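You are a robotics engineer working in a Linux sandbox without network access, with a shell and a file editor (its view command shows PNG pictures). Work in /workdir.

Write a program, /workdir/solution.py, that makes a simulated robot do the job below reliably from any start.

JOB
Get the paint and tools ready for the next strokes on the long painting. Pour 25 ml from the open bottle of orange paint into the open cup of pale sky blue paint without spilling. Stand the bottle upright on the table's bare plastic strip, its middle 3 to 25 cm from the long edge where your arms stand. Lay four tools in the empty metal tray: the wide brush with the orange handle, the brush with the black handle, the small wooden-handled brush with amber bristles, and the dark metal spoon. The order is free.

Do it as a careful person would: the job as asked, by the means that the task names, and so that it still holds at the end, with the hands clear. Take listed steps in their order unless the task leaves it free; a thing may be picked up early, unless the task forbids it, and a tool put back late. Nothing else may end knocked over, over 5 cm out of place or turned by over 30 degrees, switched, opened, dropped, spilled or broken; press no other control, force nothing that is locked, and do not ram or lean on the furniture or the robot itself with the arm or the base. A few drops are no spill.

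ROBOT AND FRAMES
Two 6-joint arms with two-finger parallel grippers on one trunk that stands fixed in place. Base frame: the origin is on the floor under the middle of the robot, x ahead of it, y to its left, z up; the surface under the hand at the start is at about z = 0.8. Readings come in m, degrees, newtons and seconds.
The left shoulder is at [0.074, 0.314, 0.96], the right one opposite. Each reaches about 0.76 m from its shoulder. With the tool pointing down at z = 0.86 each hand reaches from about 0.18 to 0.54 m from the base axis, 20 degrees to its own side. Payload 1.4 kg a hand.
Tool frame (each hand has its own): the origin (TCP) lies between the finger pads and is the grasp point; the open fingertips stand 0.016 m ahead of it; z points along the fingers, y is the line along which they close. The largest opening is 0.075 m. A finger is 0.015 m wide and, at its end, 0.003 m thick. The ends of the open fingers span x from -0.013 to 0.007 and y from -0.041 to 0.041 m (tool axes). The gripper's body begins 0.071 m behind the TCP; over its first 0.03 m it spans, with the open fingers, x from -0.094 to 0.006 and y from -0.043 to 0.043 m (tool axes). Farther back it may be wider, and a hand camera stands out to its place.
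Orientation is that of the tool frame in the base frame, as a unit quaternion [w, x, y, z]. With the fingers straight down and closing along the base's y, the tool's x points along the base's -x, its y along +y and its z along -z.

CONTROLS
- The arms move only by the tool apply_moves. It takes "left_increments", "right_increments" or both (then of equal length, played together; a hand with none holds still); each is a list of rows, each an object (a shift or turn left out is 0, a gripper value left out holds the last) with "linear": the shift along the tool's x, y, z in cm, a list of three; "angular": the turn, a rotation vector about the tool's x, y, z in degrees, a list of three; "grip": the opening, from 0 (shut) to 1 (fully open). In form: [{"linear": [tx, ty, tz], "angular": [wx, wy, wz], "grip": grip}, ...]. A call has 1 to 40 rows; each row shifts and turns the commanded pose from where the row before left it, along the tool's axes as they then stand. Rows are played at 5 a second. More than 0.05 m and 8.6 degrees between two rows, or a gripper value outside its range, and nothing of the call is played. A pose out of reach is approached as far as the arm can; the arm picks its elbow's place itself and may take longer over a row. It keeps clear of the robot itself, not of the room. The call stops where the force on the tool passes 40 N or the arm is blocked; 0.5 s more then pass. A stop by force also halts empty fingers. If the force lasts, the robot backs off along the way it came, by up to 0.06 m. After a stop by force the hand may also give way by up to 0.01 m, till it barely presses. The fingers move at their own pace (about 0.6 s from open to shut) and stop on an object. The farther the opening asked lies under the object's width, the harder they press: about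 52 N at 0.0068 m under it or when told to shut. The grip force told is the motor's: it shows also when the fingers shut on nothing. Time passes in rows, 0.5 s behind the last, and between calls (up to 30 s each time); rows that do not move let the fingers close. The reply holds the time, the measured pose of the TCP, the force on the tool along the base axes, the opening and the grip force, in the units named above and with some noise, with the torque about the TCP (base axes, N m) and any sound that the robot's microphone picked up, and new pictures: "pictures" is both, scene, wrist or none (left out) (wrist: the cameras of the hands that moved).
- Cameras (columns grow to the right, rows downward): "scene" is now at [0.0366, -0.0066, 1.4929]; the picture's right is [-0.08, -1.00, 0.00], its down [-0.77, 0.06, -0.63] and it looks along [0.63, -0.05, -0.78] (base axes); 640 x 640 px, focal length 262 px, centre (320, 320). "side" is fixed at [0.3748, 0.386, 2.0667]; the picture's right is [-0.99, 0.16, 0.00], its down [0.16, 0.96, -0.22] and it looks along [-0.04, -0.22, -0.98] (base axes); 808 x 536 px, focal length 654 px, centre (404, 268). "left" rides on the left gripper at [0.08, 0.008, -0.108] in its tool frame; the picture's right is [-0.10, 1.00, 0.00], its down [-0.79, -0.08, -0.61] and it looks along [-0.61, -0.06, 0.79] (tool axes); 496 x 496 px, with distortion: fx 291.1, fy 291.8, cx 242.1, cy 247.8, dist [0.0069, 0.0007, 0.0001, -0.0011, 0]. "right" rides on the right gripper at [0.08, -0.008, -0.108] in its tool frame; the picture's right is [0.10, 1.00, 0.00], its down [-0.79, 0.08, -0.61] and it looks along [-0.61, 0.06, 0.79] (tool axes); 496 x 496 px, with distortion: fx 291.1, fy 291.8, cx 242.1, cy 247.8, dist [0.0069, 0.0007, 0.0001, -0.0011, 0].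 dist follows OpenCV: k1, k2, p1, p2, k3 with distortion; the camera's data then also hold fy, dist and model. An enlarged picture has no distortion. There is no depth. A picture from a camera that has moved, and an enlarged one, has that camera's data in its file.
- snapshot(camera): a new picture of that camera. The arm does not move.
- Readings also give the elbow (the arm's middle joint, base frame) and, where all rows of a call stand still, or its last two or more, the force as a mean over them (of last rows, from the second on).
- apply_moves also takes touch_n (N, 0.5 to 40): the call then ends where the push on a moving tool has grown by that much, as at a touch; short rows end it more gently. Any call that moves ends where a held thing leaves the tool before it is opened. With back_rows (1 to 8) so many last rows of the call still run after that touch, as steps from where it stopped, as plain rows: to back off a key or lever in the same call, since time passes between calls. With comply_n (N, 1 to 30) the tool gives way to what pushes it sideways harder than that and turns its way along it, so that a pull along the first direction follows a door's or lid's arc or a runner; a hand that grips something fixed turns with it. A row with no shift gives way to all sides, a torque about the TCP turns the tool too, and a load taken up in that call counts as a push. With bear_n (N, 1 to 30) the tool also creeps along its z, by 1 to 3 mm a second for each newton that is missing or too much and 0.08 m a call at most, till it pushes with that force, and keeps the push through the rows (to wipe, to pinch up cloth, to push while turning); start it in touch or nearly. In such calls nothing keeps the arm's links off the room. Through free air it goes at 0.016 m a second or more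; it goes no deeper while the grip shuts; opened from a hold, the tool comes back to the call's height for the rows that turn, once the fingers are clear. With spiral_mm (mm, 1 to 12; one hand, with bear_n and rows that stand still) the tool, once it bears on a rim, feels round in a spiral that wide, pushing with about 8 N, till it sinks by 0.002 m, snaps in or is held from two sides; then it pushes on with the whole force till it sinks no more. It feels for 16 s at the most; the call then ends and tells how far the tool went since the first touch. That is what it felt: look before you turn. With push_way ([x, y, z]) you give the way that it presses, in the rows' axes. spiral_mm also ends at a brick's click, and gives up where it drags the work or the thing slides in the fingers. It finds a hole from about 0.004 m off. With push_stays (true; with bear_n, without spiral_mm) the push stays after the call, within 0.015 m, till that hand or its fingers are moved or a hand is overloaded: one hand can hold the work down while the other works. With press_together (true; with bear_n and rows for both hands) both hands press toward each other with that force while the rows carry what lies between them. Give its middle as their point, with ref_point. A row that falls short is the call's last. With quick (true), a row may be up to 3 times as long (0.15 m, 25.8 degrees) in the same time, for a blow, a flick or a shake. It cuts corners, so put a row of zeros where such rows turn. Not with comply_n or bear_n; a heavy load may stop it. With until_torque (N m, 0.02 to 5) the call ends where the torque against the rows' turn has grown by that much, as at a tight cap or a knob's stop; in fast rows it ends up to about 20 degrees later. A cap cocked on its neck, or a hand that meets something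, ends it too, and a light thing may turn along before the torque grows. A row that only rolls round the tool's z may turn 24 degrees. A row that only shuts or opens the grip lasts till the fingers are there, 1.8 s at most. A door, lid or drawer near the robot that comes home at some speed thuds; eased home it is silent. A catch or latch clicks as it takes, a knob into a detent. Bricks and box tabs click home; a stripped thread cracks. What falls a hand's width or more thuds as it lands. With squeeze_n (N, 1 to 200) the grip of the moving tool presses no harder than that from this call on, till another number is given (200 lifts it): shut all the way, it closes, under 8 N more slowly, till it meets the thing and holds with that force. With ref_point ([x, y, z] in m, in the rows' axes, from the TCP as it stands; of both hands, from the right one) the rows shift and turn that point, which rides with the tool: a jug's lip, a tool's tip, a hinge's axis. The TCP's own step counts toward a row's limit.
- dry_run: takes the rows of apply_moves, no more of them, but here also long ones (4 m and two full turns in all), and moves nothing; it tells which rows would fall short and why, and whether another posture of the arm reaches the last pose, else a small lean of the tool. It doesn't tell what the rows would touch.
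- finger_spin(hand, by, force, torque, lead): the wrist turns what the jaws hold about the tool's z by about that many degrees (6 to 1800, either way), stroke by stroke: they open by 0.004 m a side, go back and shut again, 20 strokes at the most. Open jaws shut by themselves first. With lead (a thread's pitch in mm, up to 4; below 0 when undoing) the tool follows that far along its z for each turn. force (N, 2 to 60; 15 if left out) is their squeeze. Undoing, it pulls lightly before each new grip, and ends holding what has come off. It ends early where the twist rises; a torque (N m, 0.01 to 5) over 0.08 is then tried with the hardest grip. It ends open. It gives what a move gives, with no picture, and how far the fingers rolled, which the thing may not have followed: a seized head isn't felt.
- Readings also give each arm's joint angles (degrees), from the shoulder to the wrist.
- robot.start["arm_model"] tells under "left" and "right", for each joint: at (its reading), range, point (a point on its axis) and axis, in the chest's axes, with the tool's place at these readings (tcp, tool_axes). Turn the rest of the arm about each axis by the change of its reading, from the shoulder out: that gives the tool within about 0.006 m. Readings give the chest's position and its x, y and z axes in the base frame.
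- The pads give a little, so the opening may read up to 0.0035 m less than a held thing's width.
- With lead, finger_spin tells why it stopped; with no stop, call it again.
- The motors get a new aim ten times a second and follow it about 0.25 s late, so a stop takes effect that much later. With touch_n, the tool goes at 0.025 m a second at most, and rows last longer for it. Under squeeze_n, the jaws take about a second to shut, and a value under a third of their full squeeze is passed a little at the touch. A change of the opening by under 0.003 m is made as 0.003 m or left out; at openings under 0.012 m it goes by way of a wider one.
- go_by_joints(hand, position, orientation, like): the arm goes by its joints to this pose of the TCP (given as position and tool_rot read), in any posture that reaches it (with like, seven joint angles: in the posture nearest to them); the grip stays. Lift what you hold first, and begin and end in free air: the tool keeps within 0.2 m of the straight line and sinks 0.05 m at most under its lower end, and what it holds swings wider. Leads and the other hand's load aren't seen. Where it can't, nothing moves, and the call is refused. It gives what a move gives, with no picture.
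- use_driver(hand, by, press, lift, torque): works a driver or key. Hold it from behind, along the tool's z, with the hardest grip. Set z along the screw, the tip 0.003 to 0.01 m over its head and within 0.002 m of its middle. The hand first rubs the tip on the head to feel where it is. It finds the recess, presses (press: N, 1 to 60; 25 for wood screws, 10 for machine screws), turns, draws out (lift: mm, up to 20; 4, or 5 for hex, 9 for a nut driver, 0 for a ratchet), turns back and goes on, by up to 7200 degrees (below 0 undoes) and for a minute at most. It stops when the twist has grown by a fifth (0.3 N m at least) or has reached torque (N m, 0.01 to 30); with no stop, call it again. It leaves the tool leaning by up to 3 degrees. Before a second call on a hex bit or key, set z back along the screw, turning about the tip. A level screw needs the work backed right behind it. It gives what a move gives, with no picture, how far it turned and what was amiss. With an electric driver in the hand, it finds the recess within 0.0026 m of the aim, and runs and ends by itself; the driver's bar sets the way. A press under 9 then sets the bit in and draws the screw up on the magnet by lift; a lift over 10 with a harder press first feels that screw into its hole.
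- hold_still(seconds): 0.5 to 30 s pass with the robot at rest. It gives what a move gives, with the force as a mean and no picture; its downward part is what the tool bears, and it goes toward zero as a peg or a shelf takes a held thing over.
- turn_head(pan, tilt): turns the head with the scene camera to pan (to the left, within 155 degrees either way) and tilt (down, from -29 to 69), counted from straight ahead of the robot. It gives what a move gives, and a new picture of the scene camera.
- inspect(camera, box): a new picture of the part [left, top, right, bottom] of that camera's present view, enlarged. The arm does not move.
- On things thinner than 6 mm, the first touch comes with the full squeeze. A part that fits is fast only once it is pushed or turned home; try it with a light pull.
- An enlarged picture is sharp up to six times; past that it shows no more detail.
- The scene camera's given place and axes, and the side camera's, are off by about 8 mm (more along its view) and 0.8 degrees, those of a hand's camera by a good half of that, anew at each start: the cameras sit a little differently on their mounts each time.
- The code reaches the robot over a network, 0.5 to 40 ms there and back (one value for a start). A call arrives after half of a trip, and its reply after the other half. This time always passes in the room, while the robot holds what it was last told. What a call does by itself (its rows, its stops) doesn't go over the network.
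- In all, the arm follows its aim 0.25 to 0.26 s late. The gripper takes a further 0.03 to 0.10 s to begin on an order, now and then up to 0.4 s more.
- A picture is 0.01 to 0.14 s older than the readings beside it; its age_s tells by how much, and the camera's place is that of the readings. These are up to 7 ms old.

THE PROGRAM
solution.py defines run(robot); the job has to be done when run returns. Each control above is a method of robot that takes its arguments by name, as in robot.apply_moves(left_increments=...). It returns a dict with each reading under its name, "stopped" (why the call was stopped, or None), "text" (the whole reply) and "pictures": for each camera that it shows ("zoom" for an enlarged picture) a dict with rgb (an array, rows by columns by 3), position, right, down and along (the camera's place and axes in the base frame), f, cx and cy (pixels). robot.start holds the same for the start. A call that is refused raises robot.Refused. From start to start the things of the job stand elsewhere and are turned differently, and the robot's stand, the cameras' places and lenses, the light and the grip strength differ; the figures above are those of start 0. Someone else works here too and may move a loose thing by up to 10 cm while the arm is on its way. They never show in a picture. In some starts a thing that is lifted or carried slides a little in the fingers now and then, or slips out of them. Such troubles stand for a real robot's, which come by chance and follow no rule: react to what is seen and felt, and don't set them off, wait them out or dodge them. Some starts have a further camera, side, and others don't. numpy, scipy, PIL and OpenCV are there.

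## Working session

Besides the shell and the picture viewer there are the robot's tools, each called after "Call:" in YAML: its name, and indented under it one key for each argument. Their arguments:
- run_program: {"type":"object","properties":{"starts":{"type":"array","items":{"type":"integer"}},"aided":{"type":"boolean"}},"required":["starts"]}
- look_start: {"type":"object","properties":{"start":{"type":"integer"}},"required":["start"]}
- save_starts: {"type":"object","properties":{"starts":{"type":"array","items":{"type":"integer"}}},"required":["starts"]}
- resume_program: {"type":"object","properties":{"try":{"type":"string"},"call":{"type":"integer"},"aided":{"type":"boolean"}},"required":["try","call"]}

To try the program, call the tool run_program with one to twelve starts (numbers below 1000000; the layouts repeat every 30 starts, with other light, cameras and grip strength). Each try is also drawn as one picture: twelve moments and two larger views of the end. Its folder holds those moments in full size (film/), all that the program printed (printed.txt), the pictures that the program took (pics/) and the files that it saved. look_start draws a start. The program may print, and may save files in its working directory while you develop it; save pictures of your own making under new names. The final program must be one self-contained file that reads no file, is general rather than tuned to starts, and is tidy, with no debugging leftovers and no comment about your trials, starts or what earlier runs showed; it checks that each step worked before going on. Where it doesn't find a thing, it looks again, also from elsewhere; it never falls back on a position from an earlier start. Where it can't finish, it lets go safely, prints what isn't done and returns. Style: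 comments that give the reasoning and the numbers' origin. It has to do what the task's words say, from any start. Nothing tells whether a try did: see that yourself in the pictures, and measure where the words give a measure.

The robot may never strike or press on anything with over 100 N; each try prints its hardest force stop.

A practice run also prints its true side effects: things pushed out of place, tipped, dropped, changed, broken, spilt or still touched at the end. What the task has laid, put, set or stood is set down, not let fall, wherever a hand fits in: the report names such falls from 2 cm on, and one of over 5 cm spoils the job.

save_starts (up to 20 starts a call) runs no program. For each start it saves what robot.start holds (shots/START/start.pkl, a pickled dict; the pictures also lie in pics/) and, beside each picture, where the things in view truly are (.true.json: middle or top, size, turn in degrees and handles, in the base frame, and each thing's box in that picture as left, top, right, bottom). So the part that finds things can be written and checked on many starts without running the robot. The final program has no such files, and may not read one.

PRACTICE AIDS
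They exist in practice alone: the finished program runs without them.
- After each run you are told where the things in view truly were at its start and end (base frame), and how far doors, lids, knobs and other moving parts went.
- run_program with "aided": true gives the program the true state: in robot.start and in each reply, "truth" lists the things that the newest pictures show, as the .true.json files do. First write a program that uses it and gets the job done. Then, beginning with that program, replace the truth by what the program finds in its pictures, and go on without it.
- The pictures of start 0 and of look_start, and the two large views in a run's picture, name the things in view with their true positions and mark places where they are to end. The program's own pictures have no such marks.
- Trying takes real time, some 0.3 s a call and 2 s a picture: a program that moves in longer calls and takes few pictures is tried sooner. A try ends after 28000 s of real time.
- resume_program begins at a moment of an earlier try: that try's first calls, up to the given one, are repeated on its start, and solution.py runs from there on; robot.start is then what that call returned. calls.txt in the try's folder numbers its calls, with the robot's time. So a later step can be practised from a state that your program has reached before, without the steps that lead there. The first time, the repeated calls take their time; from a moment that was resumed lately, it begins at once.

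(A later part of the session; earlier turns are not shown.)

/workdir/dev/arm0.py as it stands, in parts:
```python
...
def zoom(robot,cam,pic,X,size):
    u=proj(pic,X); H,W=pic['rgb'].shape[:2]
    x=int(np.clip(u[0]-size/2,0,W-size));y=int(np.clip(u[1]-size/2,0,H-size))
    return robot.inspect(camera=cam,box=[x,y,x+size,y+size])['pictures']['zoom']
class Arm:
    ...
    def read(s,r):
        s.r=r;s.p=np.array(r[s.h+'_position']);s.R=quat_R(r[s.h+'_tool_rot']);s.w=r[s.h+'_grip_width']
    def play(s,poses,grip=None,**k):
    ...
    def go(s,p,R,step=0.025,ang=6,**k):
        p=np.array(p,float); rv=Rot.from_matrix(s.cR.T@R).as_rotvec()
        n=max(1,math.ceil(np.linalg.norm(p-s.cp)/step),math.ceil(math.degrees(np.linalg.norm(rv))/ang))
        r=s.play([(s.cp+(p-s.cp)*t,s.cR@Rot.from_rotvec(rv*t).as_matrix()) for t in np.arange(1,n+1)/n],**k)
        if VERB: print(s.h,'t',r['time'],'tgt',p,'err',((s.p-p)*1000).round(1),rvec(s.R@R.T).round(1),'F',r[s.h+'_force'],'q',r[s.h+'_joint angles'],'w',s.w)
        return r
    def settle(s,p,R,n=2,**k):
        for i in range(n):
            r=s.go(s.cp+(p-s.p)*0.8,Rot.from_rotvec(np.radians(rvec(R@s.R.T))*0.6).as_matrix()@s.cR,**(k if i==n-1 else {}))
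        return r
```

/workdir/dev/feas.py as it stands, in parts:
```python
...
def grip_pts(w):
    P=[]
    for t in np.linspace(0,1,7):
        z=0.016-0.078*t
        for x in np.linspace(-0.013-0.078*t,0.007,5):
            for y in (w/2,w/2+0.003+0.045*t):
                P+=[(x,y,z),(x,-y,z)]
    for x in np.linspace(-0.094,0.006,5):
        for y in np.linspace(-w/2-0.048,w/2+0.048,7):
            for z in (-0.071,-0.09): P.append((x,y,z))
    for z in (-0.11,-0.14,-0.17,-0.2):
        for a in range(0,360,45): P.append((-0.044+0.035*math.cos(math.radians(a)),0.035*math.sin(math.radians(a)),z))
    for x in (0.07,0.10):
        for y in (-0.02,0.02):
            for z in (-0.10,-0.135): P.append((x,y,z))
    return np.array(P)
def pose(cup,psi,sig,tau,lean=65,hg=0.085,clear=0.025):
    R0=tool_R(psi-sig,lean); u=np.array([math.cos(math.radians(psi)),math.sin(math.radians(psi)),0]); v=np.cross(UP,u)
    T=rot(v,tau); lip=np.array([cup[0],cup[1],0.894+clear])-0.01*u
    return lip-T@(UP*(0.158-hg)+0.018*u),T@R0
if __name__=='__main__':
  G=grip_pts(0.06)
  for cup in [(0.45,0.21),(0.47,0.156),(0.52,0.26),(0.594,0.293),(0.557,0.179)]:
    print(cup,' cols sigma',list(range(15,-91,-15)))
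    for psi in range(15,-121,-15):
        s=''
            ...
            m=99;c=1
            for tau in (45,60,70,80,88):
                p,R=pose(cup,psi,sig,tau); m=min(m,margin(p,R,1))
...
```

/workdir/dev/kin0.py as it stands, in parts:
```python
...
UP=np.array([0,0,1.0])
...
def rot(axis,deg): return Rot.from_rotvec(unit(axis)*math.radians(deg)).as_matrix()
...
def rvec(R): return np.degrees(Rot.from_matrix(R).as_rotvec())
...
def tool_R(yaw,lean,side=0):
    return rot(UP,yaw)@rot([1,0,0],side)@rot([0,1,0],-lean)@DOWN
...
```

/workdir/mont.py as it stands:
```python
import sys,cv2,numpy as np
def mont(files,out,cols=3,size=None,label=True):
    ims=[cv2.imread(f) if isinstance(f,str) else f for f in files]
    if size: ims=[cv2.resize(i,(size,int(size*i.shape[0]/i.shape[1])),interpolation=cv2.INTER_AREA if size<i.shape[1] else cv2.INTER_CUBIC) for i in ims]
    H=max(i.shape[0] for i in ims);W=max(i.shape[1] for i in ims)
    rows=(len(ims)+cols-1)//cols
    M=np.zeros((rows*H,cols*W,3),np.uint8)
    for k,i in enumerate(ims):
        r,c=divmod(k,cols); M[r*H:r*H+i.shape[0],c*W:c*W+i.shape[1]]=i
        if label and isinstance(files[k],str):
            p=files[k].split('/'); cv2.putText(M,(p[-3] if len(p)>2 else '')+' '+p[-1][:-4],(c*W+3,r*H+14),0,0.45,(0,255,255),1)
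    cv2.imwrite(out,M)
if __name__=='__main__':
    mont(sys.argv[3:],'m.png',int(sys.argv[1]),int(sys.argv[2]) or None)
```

Call:
run_program:
  starts: [1,2,5,7,9,14,15,16]
  aided: true

```text
start 1: the program ran to its end; ended at 65 s after 21 calls; force stops 0; side effects: bottle orange is still touched; picture: runs/010_start1/film.png
truly, at the start (base frame, m): orange squeeze bottle middle [0.45, 0.386, 0.879], turned -46.0 degrees; sky blue paint cup middle [0.52, 0.26, 0.847], turned -90.0 degrees; bare front strip top [0.41, 0.131, 0.8], turned -90.0 degrees; wide orange brush middle [0.421, 0.165, 0.809], turned 0.0 degrees; metal drip tray middle [0.409, -0.057, 0.811], turned -179.0 degrees; black mop brush middle [0.421, 0.086, 0.81], turned 0.0 degrees; small amber brush middle [0.377, -0.305, 0.804], turned -168.0 degrees; old spoon middle [0.355, 0.287, 0.803], turned 8.0 degrees; orange nozzle tip middle [0.4, 0.55, 0.851], turned -90.0 degrees; orange nozzle cap middle [0.4, 0.55, 0.826], turned -90.0 degrees; sky blue cup lid middle [0.48, 0.65, 0.803], turned -90.0 degrees; canvas riser middle [0.73, -0.142, 0.83], turned -76.0 degrees; aqua cup lid middle [0.673, 0.663, 0.886], turned 10.0 degrees; aqua paint cup middle [0.673, 0.663, 0.843], turned 10.0 degrees
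truly, at the end (base frame, m): orange squeeze bottle middle [0.438, 0.385, 1.008], turned -52.0 degrees; sky blue paint cup middle [0.52, 0.26, 0.847], turned -90.0 degrees; bare front strip top [0.41, 0.131, 0.8], turned -90.0 degrees; wide orange brush middle [0.421, 0.165, 0.809], turned 0.0 degrees; metal drip tray middle [0.409, -0.057, 0.811], turned -179.0 degrees; black mop brush middle [0.421, 0.086, 0.81], turned 0.0 degrees; small amber brush middle [0.377, -0.305, 0.804], turned -168.0 degrees; old spoon middle [0.355, 0.287, 0.803], turned 8.0 degrees; orange nozzle cap middle [0.4, 0.55, 0.826], turned -90.0 degrees; canvas riser middle [0.726, 0.424, 0.83], turned -90.0 degrees; sky blue cup lid middle [0.48, 0.65, 0.803], turned -90.0 degrees; viridian cup lid middle [0.719, 0.582, 0.898], turned -50.0 degrees; viridian paint cup middle [0.719, 0.581, 0.849], turned -50.0 degrees; aqua cup lid middle [0.673, 0.663, 0.886], turned 10.0 degrees; canvas riser middle [0.73, -0.142, 0.83], turned -76.0 degrees; aqua paint cup middle [0.673, 0.663, 0.843], turned 10.0 degrees
truly, parts that move: teal nozzle tip turns from 0 (shut) to 130 (open) degrees: -0 at the start, -0 to -0 on the way, -0 at the end
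0 15.5 0.0573 37.3 [ 11.  -1. -11.] 5 | 1 20.4 0.0573 37.5 [  6.  -0. -12.] 38
0 25.4 0.0573 37.5 [ 11.   0. -11.] 5 | 1 30.3 0.057 34.5 [  6.  -0. -14.] 37
0 35.3 0.057 34.6 [ 12.   0. -12.] 4 | 1 40.2 0.057 34.9 [  6.  -1. -12.] 37
0 45.2 0.057 34.7 [ 12.   0. -12.] 4 | 1 50.1 0.057 35.0 [  7.  -1. -13.] 37
0 55.0 0.0562 31.7 [ 13.  -0. -13.] 5 | 1 60.0 0.0562 32.3 [  7.  -1. -14.] 38
0 64.9 0.0562 32.0 [ 12.   0. -13.] 5 |

start 2: the program ran to its end; ended at 62 s after 21 calls; force stops 0; side effects: bottle orange is still touched; picture: runs/010_start2/film.png
truly, at the start (base frame, m): orange squeeze bottle middle [0.534, 0.381, 0.879], turned 37.0 degrees; sky blue paint cup middle [0.52, 0.26, 0.847], turned -90.0 degrees; bare front strip top [0.41, 0.131, 0.8], turned -90.0 degrees; wide orange brush middle [0.421, 0.165, 0.809], turned 0.0 degrees; metal drip tray middle [0.425, -0.08, 0.811], turned 0.0 degrees; black mop brush middle [0.421, 0.086, 0.81], turned 0.0 degrees; small amber brush middle [0.387, -0.347, 0.804], turned 90.0 degrees; old spoon middle [0.379, 0.305, 0.803], turned -116.0 degrees; orange nozzle tip middle [0.4, 0.55, 0.851], turned -90.0 degrees; orange nozzle cap middle [0.4, 0.55, 0.826], turned -90.0 degrees; sky blue cup lid middle [0.48, 0.65, 0.803], turned -90.0 degrees; canvas riser middle [0.73, -0.142, 0.83], turned -76.0 degrees; aqua cup lid middle [0.673, 0.663, 0.886], turned 10.0 degrees; aqua paint cup middle [0.673, 0.663, 0.843], turned 10.0 degrees
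truly, at the end (base frame, m): orange squeeze bottle middle [0.52, 0.382, 1.001], turned 43.0 degrees; sky blue paint cup middle [0.52, 0.26, 0.847], turned -90.0 degrees; bare front strip top [0.41, 0.131, 0.8], turned -90.0 degrees; wide orange brush middle [0.421, 0.165, 0.809], turned 0.0 degrees; metal drip tray middle [0.425, -0.08, 0.811], turned 0.0 degrees; black mop brush middle [0.421, 0.086, 0.81], turned 0.0 degrees; small amber brush middle [0.387, -0.347, 0.804], turned 90.0 degrees; old spoon middle [0.379, 0.305, 0.803], turned -116.0 degrees; canvas riser middle [0.726, 0.424, 0.83], turned -90.0 degrees; orange nozzle cap middle [0.4, 0.55, 0.826], turned -90.0 degrees; viridian cup lid middle [0.719, 0.582, 0.898], turned -50.0 degrees; viridian paint cup middle [0.719, 0.581, 0.849], turned -50.0 degrees; teal nozzle tip middle [0.78, 0.611, 0.99], turned to -0.0 degrees (shut 0.0, open 130.0); aqua cup lid middle [0.673, 0.663, 0.886], turned 10.0 degrees; sky blue cup lid middle [0.48, 0.65, 0.803], turned -90.0 degrees; teal nozzle cap middle [0.784, 0.622, 0.972], turned 158.0 degrees
truly, parts that move: teal nozzle tip turns from 0 (shut) to 130 (open) degrees: -0 at the start, -0 to -0 on the way, -0 at the end
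0 14.9 0.0578 36.0 [11.  1. -9.] 5 | 1 19.6 0.0566 34.7 [20. -1. -9.] 39
0 24.5 0.0564 33.7 [ 13.   1. -11.] 3 | 1 29.2 0.0564 33.7 [ 21.  -1. -10.] 37
0 33.9 0.0564 34.1 [ 13.   1. -11.] 3 | 1 38.7 0.0564 33.3 [ 21.  -1. -10.] 37
0 43.4 0.0564 33.7 [ 13.   2. -12.] 3 | 1 48.1 0.0564 33.5 [ 21.  -1. -10.] 37
0 52.8 0.0564 33.5 [ 13.   1. -11.] 3 | 1 57.6 0.0564 33.1 [ 21.  -2. -10.] 37
0 62.3 0.0564 32.8 [ 13.   2. -12.] 3 |

start 5: the program ran to its end; ended at 66 s after 21 calls; force stops 0; side effects: bottle orange is still touched; picture: runs/010_start5/film.png
truly, at the start (base frame, m): orange squeeze bottle middle [0.485, 0.421, 0.879], turned -39.0 degrees; sky blue paint cup middle [0.52, 0.26, 0.847], turned -90.0 degrees; bare front strip top [0.41, 0.131, 0.8], turned -90.0 degrees; wide orange brush middle [0.421, 0.165, 0.809], turned 0.0 degrees; metal drip tray middle [0.416, -0.069, 0.811], turned -4.0 degrees; black mop brush middle [0.421, 0.086, 0.81], turned 0.0 degrees; small amber brush middle [0.455, -0.274, 0.804], turned 30.0 degrees; old spoon middle [0.374, 0.371, 0.803], turned 74.0 degrees; orange nozzle tip middle [0.4, 0.55, 0.851], turned -90.0 degrees; orange nozzle cap middle [0.4, 0.55, 0.826], turned -90.0 degrees; sky blue cup lid middle [0.48, 0.65, 0.803], turned -90.0 degrees; canvas riser middle [0.73, -0.142, 0.83], turned -76.0 degrees; aqua cup lid middle [0.673, 0.663, 0.886], turned 10.0 degrees; aqua paint cup middle [0.673, 0.663, 0.843], turned 10.0 degrees
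truly, at the end (base frame, m): orange squeeze bottle middle [0.475, 0.419, 1.006], turned -39.0 degrees; sky blue paint cup middle [0.52, 0.26, 0.847], turned -90.0 degrees; bare front strip top [0.41, 0.131, 0.8], turned -90.0 degrees; wide orange brush middle [0.421, 0.165, 0.809], turned 0.0 degrees; metal drip tray middle [0.416, -0.069, 0.811], turned -4.0 degrees; black mop brush middle [0.421, 0.086, 0.81], turned 0.0 degrees; small amber brush middle [0.455, -0.274, 0.804], turned 30.0 degrees; old spoon middle [0.374, 0.371, 0.803], turned 74.0 degrees; orange nozzle cap middle [0.4, 0.55, 0.826], turned -90.0 degrees; canvas riser middle [0.726, 0.424, 0.83], turned -90.0 degrees; viridian cup lid middle [0.719, 0.582, 0.898], turned -50.0 degrees; sky blue cup lid middle [0.48, 0.65, 0.803], turned -90.0 degrees; viridian paint cup middle [0.719, 0.581, 0.849], turned -50.0 degrees; aqua cup lid middle [0.673, 0.663, 0.886], turned 10.0 degrees; aqua paint cup middle [0.673, 0.663, 0.843], turned 10.0 degrees; teal nozzle tip middle [0.78, 0.611, 0.99], turned to -0.0 degrees (shut 0.0, open 130.0)
truly, parts that move: teal nozzle tip turns from 0 (shut) to 130 (open) degrees: -0 at the start, -0 to -0 on the way, -0 at the end
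0 14.8 0.0578 33.4 [ 10.  -1. -12.] 5 | 1 20.0 0.0578 33.2 [  6.   0. -11.] 39
0 25.2 0.0578 33.1 [ 11.   1. -11.] 5 | 1 30.3 0.0576 33.2 [  6.  -1. -11.] 39
0 35.4 0.0576 32.4 [ 11.   1. -11.] 5 | 1 40.5 0.0576 33.3 [  6.  -0. -11.] 38
0 45.6 0.0576 32.9 [ 11.  -0. -11.] 5 | 1 50.8 0.0576 33.2 [  6.  -0. -11.] 39
0 55.9 0.0576 32.7 [ 11.   0. -11.] 5 | 1 61.0 0.0576 33.1 [  6.  -1. -11.] 39
0 66.1 0.0576 32.9 [ 11.   1. -11.] 5 |

start 7: the program ran to its end; ended at 64 s after 21 calls; force stops 0; side effects: bottle orange is still touched; picture: runs/010_start7/film.png
truly, at the start (base frame, m): orange squeeze bottle middle [0.503, 0.414, 0.879], turned 155.0 degrees; sky blue paint cup middle [0.53, 0.211, 0.847], turned -123.0 degrees; bare front strip top [0.41, 0.081, 0.8], turned -90.0 degrees; wide orange brush middle [0.392, 0.111, 0.809], turned 178.0 degrees; metal drip tray middle [0.386, -0.167, 0.811], turned -1.0 degrees; black mop brush middle [0.421, 0.036, 0.81], turned 0.0 degrees; small amber brush middle [0.455, -0.39, 0.804], turned 35.0 degrees; old spoon middle [0.355, 0.249, 0.803], turned 54.0 degrees; orange nozzle tip middle [0.4, 0.5, 0.851], turned -90.0 degrees; orange nozzle cap middle [0.4, 0.5, 0.826], turned -90.0 degrees; sky blue cup lid middle [0.48, 0.6, 0.803], turned -90.0 degrees; canvas riser middle [0.73, -0.192, 0.83], turned -76.0 degrees; aqua cup lid middle [0.673, 0.613, 0.886], turned 10.0 degrees; aqua paint cup middle [0.673, 0.613, 0.843], turned 10.0 degrees; viridian cup lid middle [0.719, 0.532, 0.898], turned -50.0 degrees; viridian paint cup middle [0.719, 0.531, 0.849], turned -50.0 degrees
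truly, at the end (base frame, m): orange squeeze bottle middle [0.484, 0.41, 0.993], turned 154.0 degrees; sky blue paint cup middle [0.53, 0.211, 0.847], turned -123.0 degrees; bare front strip top [0.41, 0.081, 0.8], turned -90.0 degrees; wide orange brush middle [0.392, 0.111, 0.809], turned 178.0 degrees; metal drip tray middle [0.386, -0.167, 0.811], turned -1.0 degrees; black mop brush middle [0.421, 0.036, 0.81], turned 0.0 degrees; small amber brush middle [0.455, -0.39, 0.804], turned 35.0 degrees; old spoon middle [0.355, 0.249, 0.803], turned 54.0 degrees; orange nozzle cap middle [0.4, 0.5, 0.826], turned -90.0 degrees; viridian cup lid middle [0.719, 0.532, 0.898], turned -50.0 degrees; sky blue cup lid middle [0.48, 0.6, 0.803], turned -90.0 degrees; canvas riser middle [0.726, 0.374, 0.83], turned -90.0 degrees; aqua cup lid middle [0.673, 0.613, 0.886], turned 10.0 degrees; viridian paint cup middle [0.719, 0.531, 0.849], turned -50.0 degrees; aqua paint cup middle [0.673, 0.613, 0.843], turned 10.0 degrees; teal nozzle cap middle [0.784, 0.572, 0.972], turned 158.0 degrees
0 14.9 0.0561 32.8 [ 10.  -2. -10.] 6 | 1 19.8 0.0558 33.2 [  4.  -1. -11.] 38
0 24.7 0.0558 33.0 [ 10.   0. -10.] 6 | 1 29.6 0.0558 33.7 [  4.  -1. -11.] 37
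0 34.6 0.0558 32.9 [ 11.  -0. -10.] 6 | 1 39.5 0.0558 32.9 [  4.  -1. -11.] 37
0 44.4 0.0558 32.5 [ 11.  -0. -10.] 6 | 1 49.3 0.0558 33.2 [  4.  -0. -12.] 38
0 54.2 0.0554 29.7 [ 16.   0. -12.] 6 | 1 59.2 0.0554 30.6 [ 10.  -1. -14.] 37
0 64.1 0.0551 33.1 [ 21.  -0. -13.] 7 |

start 9: the program ran to its end; ended at 66 s after 21 calls; force stops 0; side effects: bottle orange is still touched; picture: runs/010_start9/film.png
truly, at the start (base frame, m): orange squeeze bottle middle [0.486, 0.438, 0.879], turned 3.0 degrees; sky blue paint cup middle [0.454, 0.211, 0.847], turned 47.0 degrees; bare front strip top [0.36, 0.081, 0.8], turned -90.0 degrees; wide orange brush middle [0.371, 0.115, 0.809], turned 0.0 degrees; metal drip tray middle [0.375, -0.13, 0.811], turned 0.0 degrees; black mop brush middle [0.351, 0.035, 0.81], turned 173.0 degrees; small amber brush middle [0.347, -0.314, 0.804], turned -153.0 degrees; old spoon middle [0.3, 0.274, 0.803], turned -176.0 degrees; orange nozzle cap middle [0.35, 0.5, 0.826], turned -90.0 degrees; sky blue cup lid middle [0.43, 0.6, 0.803], turned -90.0 degrees; canvas riser middle [0.68, -0.192, 0.83], turned -76.0 degrees; aqua cup lid middle [0.623, 0.613, 0.886], turned 10.0 degrees; aqua paint cup middle [0.623, 0.613, 0.843], turned 10.0 degrees; viridian cup lid middle [0.669, 0.532, 0.898], turned -50.0 degrees; viridian paint cup middle [0.669, 0.531, 0.849], turned -50.0 degrees; mint paint bottle middle [0.697, 0.626, 0.881], turned -70.0 degrees
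truly, at the end (base frame, m): orange squeeze bottle middle [0.474, 0.435, 1.004], turned 3.0 degrees; sky blue paint cup middle [0.454, 0.211, 0.847], turned 47.0 degrees; bare front strip top [0.36, 0.081, 0.8], turned -90.0 degrees; wide orange brush middle [0.371, 0.115, 0.809], turned 0.0 degrees; metal drip tray middle [0.375, -0.13, 0.811], turned 0.0 degrees; black mop brush middle [0.351, 0.035, 0.81], turned 173.0 degrees; small amber brush middle [0.347, -0.314, 0.804], turned -153.0 degrees; old spoon middle [0.3, 0.274, 0.803], turned -176.0 degrees; viridian cup lid middle [0.669, 0.532, 0.898], turned -50.0 degrees; orange nozzle cap middle [0.35, 0.5, 0.826], turned -90.0 degrees; aqua cup lid middle [0.623, 0.613, 0.886], turned 10.0 degrees; viridian paint cup middle [0.669, 0.531, 0.849], turned -50.0 degrees; canvas riser middle [0.676, 0.374, 0.83], turned -90.0 degrees; sky blue cup lid middle [0.43, 0.6, 0.803], turned -90.0 degrees; teal nozzle tip middle [0.73, 0.561, 0.99], turned to -0.0 degrees (shut 0.0, open 130.0); aqua paint cup middle [0.623, 0.613, 0.843], turned 10.0 degrees
truly, parts that move: mint flip top turns from 0 (shut) to 130 (open) degrees: -0 at the start, -0 to -0 on the way, -0 at the end; teal nozzle tip turns from 0 (shut) to 130 (open) degrees: -0 at the start, -0 to -0 on the way, -0 at the end
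0 15.0 0.0578 39.1 [ 13.   3. -12.] 6 | 1 20.1 0.0578 39.0 [10.  2. -8.] 43
0 25.2 0.0578 39.4 [ 13.   2. -11.] 6 | 1 30.4 0.0578 39.1 [10.  2. -8.] 42
0 35.6 0.0578 39.2 [ 13.   1. -12.] 7 | 1 40.7 0.0578 38.9 [11.  2. -8.] 43
0 45.8 0.0578 39.4 [ 14.   2. -11.] 6 | 1 50.9 0.0578 38.7 [11.  2. -8.] 43
0 56.1 0.0578 39.2 [ 13.   3. -12.] 6 | 1 61.2 0.0578 39.4 [11.  3. -8.] 43
0 66.3 0.0578 38.5 [ 14.   1. -12.] 7 |

start 14: the program ran to its end; ended at 64 s after 21 calls; force stops 0; side effects: bottle orange is still touched; picture: runs/010_start14/film.png
truly, at the start (base frame, m): orange squeeze bottle middle [0.505, 0.387, 0.879], turned 9.0 degrees; sky blue paint cup middle [0.52, 0.21, 0.847], turned -90.0 degrees; bare front strip top [0.41, 0.081, 0.8], turned -90.0 degrees; wide orange brush middle [0.461, 0.132, 0.809], turned -180.0 degrees; metal drip tray middle [0.428, -0.15, 0.811], turned 180.0 degrees; black mop brush middle [0.421, 0.036, 0.81], turned 0.0 degrees; small amber brush middle [0.439, -0.307, 0.804], turned 180.0 degrees; old spoon middle [0.338, 0.252, 0.803], turned 139.0 degrees; orange nozzle cap middle [0.4, 0.5, 0.826], turned -90.0 degrees; sky blue cup lid middle [0.48, 0.6, 0.803], turned -90.0 degrees; canvas riser middle [0.73, -0.192, 0.83], turned -76.0 degrees; aqua cup lid middle [0.673, 0.613, 0.886], turned 10.0 degrees; aqua paint cup middle [0.673, 0.613, 0.843], turned 10.0 degrees; viridian cup lid middle [0.719, 0.532, 0.898], turned -50.0 degrees; viridian paint cup middle [0.719, 0.531, 0.849], turned -50.0 degrees
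truly, at the end (base frame, m): orange squeeze bottle middle [0.497, 0.388, 0.993], turned 9.0 degrees; sky blue paint cup middle [0.52, 0.21, 0.847], turned -90.0 degrees; bare front strip top [0.41, 0.081, 0.8], turned -90.0 degrees; wide orange brush middle [0.461, 0.132, 0.809], turned -180.0 degrees; metal drip tray middle [0.428, -0.15, 0.811], turned 180.0 degrees; black mop brush middle [0.421, 0.036, 0.81], turned 0.0 degrees; small amber brush middle [0.439, -0.307, 0.804], turned 180.0 degrees; old spoon middle [0.338, 0.252, 0.803], turned 139.0 degrees; orange nozzle cap middle [0.4, 0.5, 0.826], turned -90.0 degrees; viridian cup lid middle [0.719, 0.532, 0.898], turned -50.0 degrees; canvas riser middle [0.726, 0.374, 0.83], turned -90.0 degrees; sky blue cup lid middle [0.48, 0.6, 0.803], turned -90.0 degrees; viridian paint cup middle [0.719, 0.531, 0.849], turned -50.0 degrees; aqua cup lid middle [0.673, 0.613, 0.886], turned 10.0 degrees; teal nozzle tip middle [0.78, 0.561, 0.99], turned to -0.0 degrees (shut 0.0, open 130.0); aqua paint cup middle [0.673, 0.613, 0.843], turned 10.0 degrees
truly, parts that move: teal nozzle tip turns from 0 (shut) to 130 (open) degrees: -0 at the start, -0 to -0 on the way, -0 at the end
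0 14.8 0.0568 41.7 [17. -0. -7.] 3 | 1 19.7 0.0565 40.7 [21.  0. -3.] 33
0 24.6 0.0565 41.1 [18.  2. -5.] 2 | 1 29.6 0.0565 41.3 [22. -0. -1.] 31
0 34.5 0.0565 40.8 [19.  2. -3.] 4 | 1 39.4 0.0565 40.6 [22. -0. -1.] 31
0 44.4 0.0565 41.2 [19.  2. -3.] 4 | 1 49.3 0.0565 41.1 [23.  0. -1.] 31
0 54.3 0.0565 40.9 [19.  2. -3.] 4 | 1 59.2 0.0565 41.1 [23. -0. -2.] 31
0 64.1 0.0565 41.5 [19.  2. -3.] 4 |

start 15: the program ran to its end; ended at 65 s after 21 calls; force stops 0; side effects: bottle orange is still touched; picture: runs/010_start15/film.png
truly, at the start (base frame, m): orange squeeze bottle middle [0.489, 0.402, 0.879], turned -21.0 degrees; sky blue paint cup middle [0.461, 0.264, 0.847], turned -11.0 degrees; bare front strip top [0.41, 0.131, 0.8], turned -90.0 degrees; wide orange brush middle [0.421, 0.165, 0.809], turned 0.0 degrees; metal drip tray middle [0.385, -0.076, 0.811], turned 174.0 degrees; black mop brush middle [0.448, 0.096, 0.81], turned 6.0 degrees; small amber brush middle [0.403, -0.266, 0.804], turned -151.0 degrees; old spoon middle [0.331, 0.315, 0.803], turned 125.0 degrees; orange nozzle tip middle [0.4, 0.55, 0.851], turned -90.0 degrees; orange nozzle cap middle [0.4, 0.55, 0.826], turned -90.0 degrees; sky blue cup lid middle [0.48, 0.65, 0.803], turned -90.0 degrees; canvas riser middle [0.73, -0.142, 0.83], turned -76.0 degrees; aqua cup lid middle [0.673, 0.663, 0.886], turned 10.0 degrees; aqua paint cup middle [0.673, 0.663, 0.843], turned 10.0 degrees
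truly, at the end (base frame, m): orange squeeze bottle middle [0.48, 0.408, 0.991], turned -21.0 degrees; sky blue paint cup middle [0.461, 0.264, 0.847], turned -11.0 degrees; bare front strip top [0.41, 0.131, 0.8], turned -90.0 degrees; wide orange brush middle [0.421, 0.165, 0.809], turned 0.0 degrees; metal drip tray middle [0.385, -0.076, 0.811], turned 174.0 degrees; black mop brush middle [0.448, 0.096, 0.81], turned 6.0 degrees; small amber brush middle [0.403, -0.266, 0.804], turned -151.0 degrees; old spoon middle [0.331, 0.315, 0.803], turned 125.0 degrees; orange nozzle cap middle [0.4, 0.55, 0.826], turned -90.0 degrees; canvas riser middle [0.726, 0.424, 0.83], turned -90.0 degrees; viridian cup lid middle [0.719, 0.582, 0.898], turned -50.0 degrees; sky blue cup lid middle [0.48, 0.65, 0.803], turned -90.0 degrees; viridian paint cup middle [0.719, 0.581, 0.849], turned -50.0 degrees; aqua cup lid middle [0.673, 0.663, 0.886], turned 10.0 degrees; teal nozzle tip middle [0.78, 0.611, 0.99], turned to -0.0 degrees (shut 0.0, open 130.0); canvas riser middle [0.73, -0.142, 0.83], turned -76.0 degrees
truly, parts that move: teal nozzle tip turns from 0 (shut) to 130 (open) degrees: -0 at the start, -0 to -0 on the way, -0 at the end
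0 15.2 0.0568 39.1 [16.  5. -6.] 6 | 1 20.2 0.0566 37.9 [33.  3.  1.] 42
0 25.1 0.0566 37.6 [14.  7. -4.] 2 | 1 30.1 0.0566 38.3 [32.  3.  2.] 42
0 35.0 0.0566 38.2 [15.  8. -4.] 1 | 1 40.0 0.0566 38.4 [33.  3.  1.] 42
0 44.9 0.0566 38.3 [15.  7. -4.] 2 | 1 49.9 0.0566 38.1 [33.  3.  1.] 42
0 54.8 0.0566 38.7 [14.  6. -2.] 1 | 1 59.8 0.0566 38.3 [33.  3.  4.] 39
0 64.9 0.0566 37.8 [14.  7. -2.] 1 |

start 16: the program ran to its end; ended at 66 s after 21 calls; force stops 0; side effects: bottle orange is still touched; picture: runs/010_start16/film.png
truly, at the start (base frame, m): orange squeeze bottle middle [0.443, 0.424, 0.879], turned 55.0 degrees; sky blue paint cup middle [0.52, 0.26, 0.847], turned -90.0 degrees; bare front strip top [0.41, 0.131, 0.8], turned -90.0 degrees; wide orange brush middle [0.421, 0.165, 0.809], turned 0.0 degrees; metal drip tray middle [0.425, -0.08, 0.811], turned 0.0 degrees; black mop brush middle [0.421, 0.086, 0.81], turned 0.0 degrees; small amber brush middle [0.363, -0.25, 0.804], turned -17.0 degrees; old spoon middle [0.332, 0.231, 0.803], turned 6.0 degrees; orange nozzle tip middle [0.4, 0.55, 0.851], turned -90.0 degrees; orange nozzle cap middle [0.4, 0.55, 0.826], turned -90.0 degrees; sky blue cup lid middle [0.48, 0.65, 0.803], turned -90.0 degrees; canvas riser middle [0.73, -0.142, 0.83], turned -76.0 degrees; aqua cup lid middle [0.673, 0.663, 0.886], turned 10.0 degrees; aqua paint cup middle [0.673, 0.663, 0.843], turned 10.0 degrees
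truly, at the end (base frame, m): orange squeeze bottle middle [0.432, 0.418, 1.005], turned 55.0 degrees; sky blue paint cup middle [0.52, 0.26, 0.847], turned -90.0 degrees; bare front strip top [0.41, 0.131, 0.8], turned -90.0 degrees; wide orange brush middle [0.421, 0.165, 0.809], turned 0.0 degrees; metal drip tray middle [0.425, -0.08, 0.811], turned 0.0 degrees; black mop brush middle [0.421, 0.086, 0.81], turned 0.0 degrees; small amber brush middle [0.363, -0.25, 0.804], turned -17.0 degrees; old spoon middle [0.332, 0.231, 0.803], turned 6.0 degrees; orange nozzle cap middle [0.4, 0.55, 0.826], turned -90.0 degrees; sky blue cup lid middle [0.48, 0.65, 0.803], turned -90.0 degrees; canvas riser middle [0.726, 0.424, 0.83], turned -90.0 degrees; viridian cup lid middle [0.719, 0.582, 0.898], turned -50.0 degrees; aqua cup lid middle [0.673, 0.663, 0.886], turned 10.0 degrees; viridian paint cup middle [0.719, 0.581, 0.849], turned -50.0 degrees; aqua paint cup middle [0.673, 0.663, 0.843], turned 10.0 degrees; canvas riser middle [0.73, -0.142, 0.83], turned -76.0 degrees
truly, parts that move: teal nozzle tip turns from 0 (shut) to 130 (open) degrees: -0 at the start, -0 to -0 on the way, -0 at the end
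0 14.8 0.0559 40.3 [ 13.  -1. -11.] 5 | 1 19.9 0.0559 40.7 [ 11.  -1. -12.] 38
0 25.1 0.0559 40.5 [ 13.  -1. -11.] 6 | 1 30.3 0.0559 40.4 [ 10.  -1. -12.] 38
0 35.4 0.0559 40.2 [ 13.   0. -11.] 6 | 1 40.5 0.0559 41.0 [ 11.  -1. -12.] 38
0 45.6 0.0559 40.7 [ 13.  -1. -11.] 6 | 1 50.7 0.0559 40.1 [ 11.  -1. -13.] 38
0 56.0 0.0559 40.1 [ 13.  -1. -11.] 5 | 1 61.2 0.0559 40.2 [ 10.  -1. -12.] 38
0 66.3 0.0559 40.6 [ 13.  -1. -12.] 6 |
```

```bash
cd /workdir; for d in $(ls -d runs/* | tail -8); do echo; echo $d; cat $d/printed.txt; done
```

```text
runs/010_start1
0 15.5 0.0573 37.3 [ 11.  -1. -11.] 5 | 1 20.4 0.0573 37.5 [  6.  -0. -12.] 38
0 25.4 0.0573 37.5 [ 11.   0. -11.] 5 | 1 30.3 0.057 34.5 [  6.  -0. -14.] 37
0 35.3 0.057 34.6 [ 12.   0. -12.] 4 | 1 40.2 0.057 34.9 [  6.  -1. -12.] 37
0 45.2 0.057 34.7 [ 12.   0. -12.] 4 | 1 50.1 0.057 35.0 [  7.  -1. -13.] 37
0 55.0 0.0562 31.7 [ 13.  -0. -13.] 5 | 1 60.0 0.0562 32.3 [  7.  -1. -14.] 38
0 64.9 0.0562 32.0 [ 12.   0. -13.] 5 | 
runs/010_start14
0 14.8 0.0568 41.7 [17. -0. -7.] 3 | 1 19.7 0.0565 40.7 [21.  0. -3.] 33
0 24.6 0.0565 41.1 [18.  2. -5.] 2 | 1 29.6 0.0565 41.3 [22. -0. -1.] 31
0 34.5 0.0565 40.8 [19.  2. -3.] 4 | 1 39.4 0.0565 40.6 [22. -0. -1.] 31
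0 44.4 0.0565 41.2 [19.  2. -3.] 4 | 1 49.3 0.0565 41.1 [23.  0. -1.] 31
0 54.3 0.0565 40.9 [19.  2. -3.] 4 | 1 59.2 0.0565 41.1 [23. -0. -2.] 31
0 64.1 0.0565 41.5 [19.  2. -3.] 4 | 
runs/010_start15
0 15.2 0.0568 39.1 [16.  5. -6.] 6 | 1 20.2 0.0566 37.9 [33.  3.  1.] 42
0 25.1 0.0566 37.6 [14.  7. -4.] 2 | 1 30.1 0.0566 38.3 [32.  3.  2.] 42
0 35.0 0.0566 38.2 [15.  8. -4.] 1 | 1 40.0 0.0566 38.4 [33.  3.  1.] 42
0 44.9 0.0566 38.3 [15.  7. -4.] 2 | 1 49.9 0.0566 38.1 [33.  3.  1.] 42
0 54.8 0.0566 38.7 [14.  6. -2.] 1 | 1 59.8 0.0566 38.3 [33.  3.  4.] 39
0 64.9 0.0566 37.8 [14.  7. -2.] 1 | 
runs/010_start16
0 14.8 0.0559 40.3 [ 13.  -1. -11.] 5 | 1 19.9 0.0559 40.7 [ 11.  -1. -12.] 38
0 25.1 0.0559 40.5 [ 13.  -1. -11.] 6 | 1 30.3 0.0559 40.4 [ 10.  -1. -12.] 38
0 35.4 0.0559 40.2 [ 13.   0. -11.] 6 | 1 40.5 0.0559 41.0 [ 11.  -1. -12.] 38
0 45.6 0.0559 40.7 [ 13.  -1. -11.] 6 | 1 50.7 0.0559 40.1 [ 11.  -1. -13.] 38
0 56.0 0.0559 40.1 [ 13.  -1. -11.] 5 | 1 61.2 0.0559 40.2 [ 10.  -1. -12.] 38
0 66.3 0.0559 40.6 [ 13.  -1. -12.] 6 | 
runs/010_start2
0 14.9 0.0578 36.0 [11.  1. -9.] 5 | 1 19.6 0.0566 34.7 [20. -1. -9.] 39
0 24.5 0.0564 33.7 [ 13.   1. -11.] 3 | 1 29.2 0.0564 33.7 [ 21.  -1. -10.] 37
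0 33.9 0.0564 34.1 [ 13.   1. -11.] 3 | 1 38.7 0.0564 33.3 [ 21.  -1. -10.] 37
0 43.4 0.0564 33.7 [ 13.   2. -12.] 3 | 1 48.1 0.0564 33.5 [ 21.  -1. -10.] 37
0 52.8 0.0564 33.5 [ 13.   1. -11.] 3 | 1 57.6 0.0564 33.1 [ 21.  -2. -10.] 37
0 62.3 0.0564 32.8 [ 13.   2. -12.] 3 | 
runs/010_start5
0 14.8 0.0578 33.4 [ 10.  -1. -12.] 5 | 1 20.0 0.0578 33.2 [  6.   0. -11.] 39
0 25.2 0.0578 33.1 [ 11.   1. -11.] 5 | 1 30.3 0.0576 33.2 [  6.  -1. -11.] 39
0 35.4 0.0576 32.4 [ 11.   1. -11.] 5 | 1 40.5 0.0576 33.3 [  6.  -0. -11.] 38
0 45.6 0.0576 32.9 [ 11.  -0. -11.] 5 | 1 50.8 0.0576 33.2 [  6.  -0. -11.] 39
0 55.9 0.0576 32.7 [ 11.   0. -11.] 5 | 1 61.0 0.0576 33.1 [  6.  -1. -11.] 39
0 66.1 0.0576 32.9 [ 11.   1. -11.] 5 | 
runs/010_start7
0 14.9 0.0561 32.8 [ 10.  -2. -10.] 6 | 1 19.8 0.0558 33.2 [  4.  -1. -11.] 38
0 24.7 0.0558 33.0 [ 10.   0. -10.] 6 | 1 29.6 0.0558 33.7 [  4.  -1. -11.] 37
0 34.6 0.0558 32.9 [ 11.  -0. -10.] 6 | 1 39.5 0.0558 32.9 [  4.  -1. -11.] 37
0 44.4 0.0558 32.5 [ 11.  -0. -10.] 6 | 1 49.3 0.0558 33.2 [  4.  -0. -12.] 38
0 54.2 0.0554 29.7 [ 16.   0. -12.] 6 | 1 59.2 0.0554 30.6 [ 10.  -1. -14.] 37
0 64.1 0.0551 33.1 [ 21.  -0. -13.] 7 | 
runs/010_start9
0 15.0 0.0578 39.1 [ 13.   3. -12.] 6 | 1 20.1 0.0578 39.0 [10.  2. -8.] 43
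0 25.2 0.0578 39.4 [ 13.   2. -11.] 6 | 1 30.4 0.0578 39.1 [10.  2. -8.] 42
0 35.6 0.0578 39.2 [ 13.   1. -12.] 7 | 1 40.7 0.0578 38.9 [11.  2. -8.] 43
0 45.8 0.0578 39.4 [ 14.   2. -11.] 6 | 1 50.9 0.0578 38.7 [11.  2. -8.] 43
0 56.1 0.0578 39.2 [ 13.   3. -12.] 6 | 1 61.2 0.0578 39.4 [11.  3. -8.] 43
0 66.3 0.0578 38.5 [ 14.   1. -12.] 7 | 
```

```bash
cd /workdir; cat > dev/fing.py <<'E'
import sys; sys.path.insert(0,'dev'); sys.path.insert(0,'.')
from kin0 import *
import json
from mont import mont
def load(f):
    j=json.load(open(f+'.json')); p={k:(np.array(v) if isinstance(v,list) else v) for k,v in j.items()}; p['rgb']=cv2.imread(f+'.png')[...,::-1]; return p
R=tool_R(30,90);P=np.array([0.5,0,1.1])
out=[]
for f,Rr,plane in (('003',R,0),('006',R@rot(UP,80),1),('009',R@rot(UP,-100),2)):
    p=load('runs/005_start1/pics/%s_zoom'%f)
    a,b=np.meshgrid(np.arange(0.05,-0.25,-0.0005),np.arange(-0.15,0.15,0.0005))
    if plane==0: X=np.stack([a*0-0.03,b,a],-1)
    else: X=np.stack([b,a*0+(0.03 if (Rr@[0,1,0])[2]>0 else -0.03),a],-1)
    d=X@Rr.T+P-p['position']; z=d@p['along']
    im=cv2.remap(np.ascontiguousarray(p['rgb'][...,::-1]),(p['cx']+p['f']*(d@p['right'])/z).astype('f4'),(p['cy']+p['f']*(d@p['down'])/z).astype('f4'),cv2.INTER_CUBIC)
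    im=(255*(im/255.)**0.55).astype('u1')
    for k in range(0,600,40):
        im[::4,k+20]=(0,255,255); im[k+20,::4]=(0,255,255)
    im[:,100]=(0,0,255); im[300]=(0,0,255)
    out.append(im)
mont(out,'m.png',3)
E
python3 dev/fing.py
```

```text
(no output)
```

View /workdir/m.png

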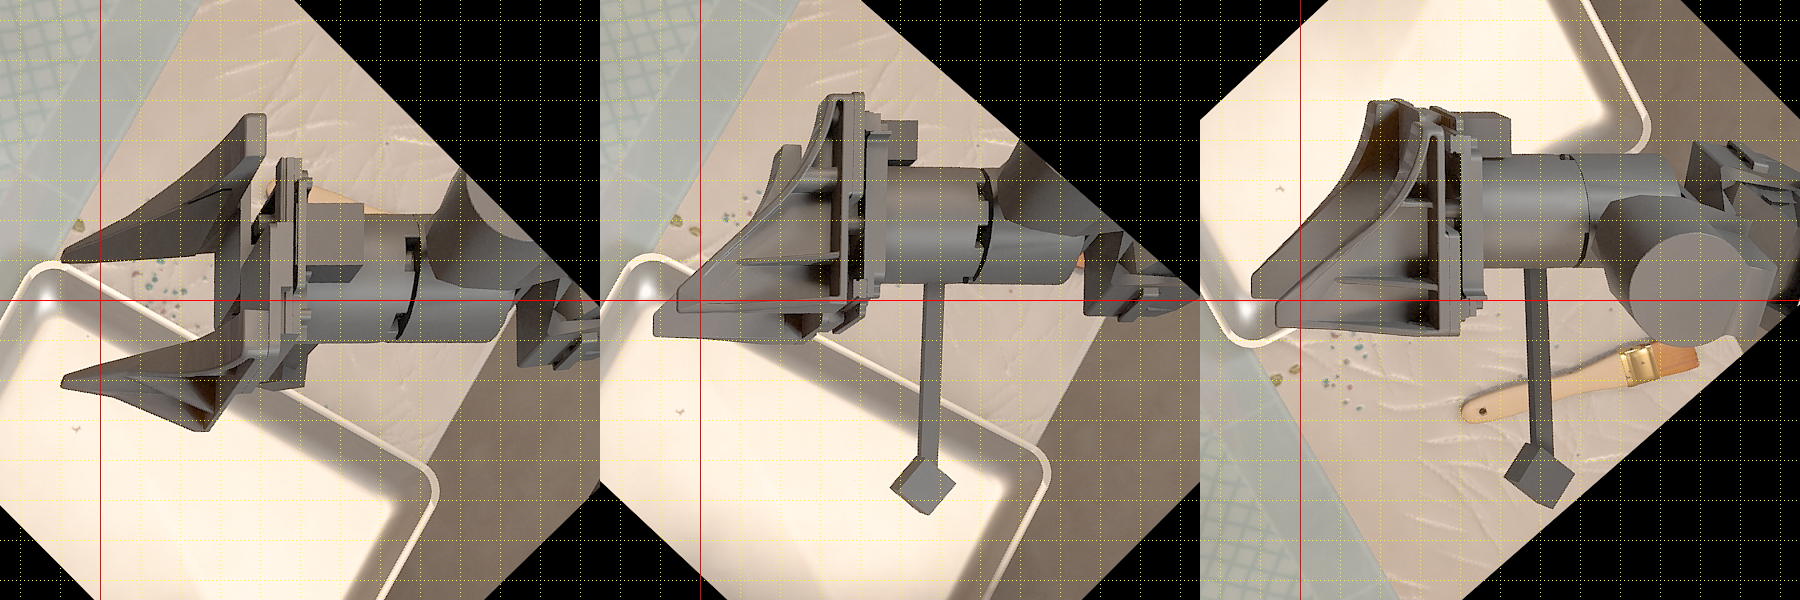

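```bash
cd /workdir; python3 - <<'E'
import re
s=open('dev/feas.py').read()
s=s.replace('''    for t in np.linspace(0,1,7):
        z=0.016-0.078*t
        for x in np.linspace(-0.013-0.078*t,0.007,5):
            for y in (w/2,w/2+0.003+0.045*t):
''','''    for z,x0,t in ((0.016,-0.01,0.003),(0,-0.022,0.008),(-0.02,-0.04,0.014),(-0.04,-0.056,0.022),(-0.055,-0.08,0.033),(-0.062,-0.097,0.037)):
        for x in np.linspace(x0,0.008,5):
            for y in (w/2,w/2+t):
''').replace('0.048','0.037')
s=s.replace('lean=65,hg=0.085,clear=0.025','lean=69,hg=0.085,clear=0.03').replace('return lip-T@(UP*(0.158-hg)+0.018*u),T@R0','return lip-T@(UP*(0.158-hg)+0.018*u-0.012*R0[:,2]),T@R0')
s=s.replace("[(0.45,0.21),(0.47,0.156),(0.52,0.26),(0.594,0.293),(0.557,0.179)]","[(0.45,0.21),(0.594,0.293)]").replace("range(15,-121,-15)","range(-45,-121,-15)").replace("(45,60,70,80,88)","(45,60,70,80)")
open('dev/feas.py','w').write(s)
E
cd dev; python3 feas.py; cd ..; cat > dev/exp4.py <<'E'
def pose(cup,psi,sig,tau,lean=69,hg=0.085,clear=0.03):
    R0=tool_R(psi-sig,lean); u=np.array([math.cos(math.radians(psi)),math.sin(math.radians(psi)),0]); v=np.cross(UP,u)
    T=rot(v,tau); lip=np.array([cup[0],cup[1],0.894+clear])-0.012*u
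    return lip-T@(UP*(0.158-hg)+0.018*u-0.012*R0[:,2]),T@R0
def run(robot):
    th={t['name']:t for t in robot.start['truth']}
    sc=robot.start['pictures']['scene']
    L=Arm(robot,'left');Rr=Arm(robot,'right')
    b=np.array(th['orange squeeze bottle']['centre']);c=np.array(th['sky blue paint cup']['centre'])
    Rr.go([0.4,-0.3,0.98],tool_R(0,20))
    Ro=tool_R(70,62); Po=np.array([c[0]-0.07,c[1]-0.2,0.97])
    ro=Rr.go(Po,Ro,pictures='wrist')['pictures']['right']
    yaw=math.degrees(math.atan2(b[1]-0.3,b[0]-0.06)); R=tool_R(yaw,69); g=np.array([b[0],b[1],0.885])+0.012*R[:,2]
    L.go(L.p+UP*0.09,L.R)
    L.go(g-0.1*R[:,2]+UP*0.06,R)
    L.go(g-0.09*R[:,2],R); L.settle(g-0.09*R[:,2],R)
    L.go(g,R,step=0.01); L.settle(g,R)
    r=L.play([(L.cp,L.cR)]*6,grip=0,squeeze_n=30,pictures='wrist')
    L.go(g+UP*0.08,R,step=0.015)
    psi,sig=-85,-30
    p,R=pose(c,psi,sig,30); L.go(p+UP*0.06,R,ang=3)
    p,R=pose(c,psi,sig,55); L.go(p+UP*0.015,R,ang=3,step=0.01); L.settle(p,R,pictures='both')
    zoom(robot,'right',ro,c+UP*0.03,200)
    off=L.cp-p; dR=L.cR@R.T
    for tau in range(58,80,2):
        p,R=pose(c,psi,sig,tau); L.go(p+off,dR@R,ang=1); r=robot.hold_still(seconds=1)
        t=[x for x in r['truth'] if 'squeeze' in x['name']][0]
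        print(tau,t['centre'],t['tilt'],((L.p-p)*1000).round(),rvec(L.R@R.T).round(1))
        zoom(robot,'right',ro,c+UP*0.03,200)
    zoom(robot,'scene',sc,c+UP*0.03,140);robot.snapshot(camera='left')
    for i in range(3):
        robot.hold_still(seconds=3); zoom(robot,'right',ro,c+UP*0.03,200)
    p,R=pose(c,psi,sig,50); L.go(p+off,R,ang=3);zoom(robot,'right',ro,c+UP*0.03,200);zoom(robot,'scene',sc,c+UP*0.03,140)
E
cat dev/kin0.py dev/arm0.py dev/exp4.py > solution.py
```

```text
(0.45, 0.21)  cols sigma [15, 0, -15, -30, -45, -60, -75, -90]
  -45     1/19    12/26    21/19    29/10    34/0     30/0     16/0    -15/0  
  -60    -1/19    14/26    28/19    41/10    38/0     33/0     19/0      8/0  
  -75    -2/19    16/26    34/19    47/10    37/0     31/0     27/0     11/0  
  -90    -1/19    19/26    39/19    46/10    40/0     31/0     25/0      4/0  
 -105    -4/19    11/26    22/19    30/10    32/0     33/0     24/0      2/0  
 -120   -14/19    -4/26     5/19    14/10    19/0     24/0     26/0      2/0  
(0.594, 0.293)  cols sigma [15, 0, -15, -30, -45, -60, -75, -90]
  -45   -99/19   -99/26    -3/19    21/10    38/0     33/0     20/0     10/0  
  -60   -99/19   -99/26     9/19    35/10    53/0     43/0     33/0     27/0  
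  -75   -99/19   -99/26    17/19    45/10    50/0     49/0     46/0     25/0  
  -90   -99/19   -99/26    20/19    33/10    35/0     37/0     39/0     22/0  
 -105   -99/19   -99/26   -99/19    18/10    22/0     27/0     33/0     22/0  
 -120   -99/19   -99/26   -99/19   -99/10    10/0     17/0     27/0     24/0  
```

Call:
run_program:
  starts: [1]
  aided: true

```text
start 1: the program ran to its end; ended at 73 s after 61 calls; force stops 0; side effects: none; picture: runs/011_start1/film.png
truly, at the start (base frame, m): orange squeeze bottle middle [0.45, 0.386, 0.879], turned -46.0 degrees; sky blue paint cup middle [0.52, 0.26, 0.847], turned -90.0 degrees; bare front strip top [0.41, 0.131, 0.8], turned -90.0 degrees; wide orange brush middle [0.421, 0.165, 0.809], turned 0.0 degrees; metal drip tray middle [0.409, -0.057, 0.811], turned -179.0 degrees; black mop brush middle [0.421, 0.086, 0.81], turned 0.0 degrees; small amber brush middle [0.377, -0.305, 0.804], turned -168.0 degrees; old spoon middle [0.355, 0.287, 0.803], turned 8.0 degrees; orange nozzle tip middle [0.4, 0.55, 0.851], turned -90.0 degrees; orange nozzle cap middle [0.4, 0.55, 0.826], turned -90.0 degrees; sky blue cup lid middle [0.48, 0.65, 0.803], turned -90.0 degrees; canvas riser middle [0.73, -0.142, 0.83], turned -76.0 degrees; aqua cup lid middle [0.673, 0.663, 0.886], turned 10.0 degrees; aqua paint cup middle [0.673, 0.663, 0.843], turned 10.0 degrees
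truly, at the end (base frame, m): orange squeeze bottle middle [0.45, 0.381, 0.879], turned -97.0 degrees; sky blue paint cup middle [0.52, 0.26, 0.847], turned -90.0 degrees; bare front strip top [0.41, 0.131, 0.8], turned -90.0 degrees; wide orange brush middle [0.421, 0.165, 0.809], turned 0.0 degrees; metal drip tray middle [0.409, -0.057, 0.811], turned -179.0 degrees; black mop brush middle [0.421, 0.086, 0.81], turned 0.0 degrees; small amber brush middle [0.377, -0.305, 0.804], turned -168.0 degrees; old spoon middle [0.355, 0.287, 0.803], turned 8.0 degrees; canvas riser middle [0.726, 0.424, 0.83], turned -90.0 degrees; orange nozzle tip middle [0.4, 0.55, 0.851], turned -90.0 degrees; orange nozzle cap middle [0.4, 0.55, 0.826], turned -90.0 degrees; viridian cup lid middle [0.719, 0.582, 0.898], turned -50.0 degrees; viridian paint cup middle [0.719, 0.581, 0.849], turned -50.0 degrees; sky blue cup lid middle [0.48, 0.65, 0.803], turned -90.0 degrees; aqua cup lid middle [0.673, 0.663, 0.886], turned 10.0 degrees; aqua paint cup middle [0.673, 0.663, 0.843], turned 10.0 degrees
!! stopped in row 17 (left hand): the held thing left the tool; the commanded pose is now the measured one []
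58 [0.45, 0.381, 0.879] 0 [-2. -1. -2.] [0.  0.5 0. ]
60 [0.45, 0.381, 0.879] 0 [-2. -1. -2.] [ 0.3  0.6 -0.1]
62 [0.45, 0.381, 0.879] 0 [-2. -1. -4.] [0.1 0.4 0.2]
64 [0.45, 0.381, 0.879] 0 [-3.  0. -5.] [ 0.2  0.9 -0.3]
66 [0.45, 0.381, 0.879] 0 [-2.  0. -4.] [-0.   0.7 -0.2]
68 [0.45, 0.381, 0.879] 0 [-2. -1. -5.] [0.  0.4 0. ]
70 [0.45, 0.381, 0.879] 0 [-4.  0. -5.] [0.  0.9 0.1]
72 [0.45, 0.381, 0.879] 0 [-3. -0. -4.] [-0.1  0.6 -0.1]
74 [0.45, 0.381, 0.879] 0 [-2.  0. -2.] [0.2 0.3 0. ]
76 [0.45, 0.381, 0.879] 0 [-1.  0. -1.] [ 0.1  0.3 -0.1]
78 [0.45, 0.381, 0.879] 0 [-1. -1. -2.] [-0.1  0.1 -0.1]
```

```bash
cd /workdir; D=$(ls -d runs/* | tail -1); python3 mont.py 6 320 $(ls $D/pics/*_zoom.png)
```

```text
(no output)
```

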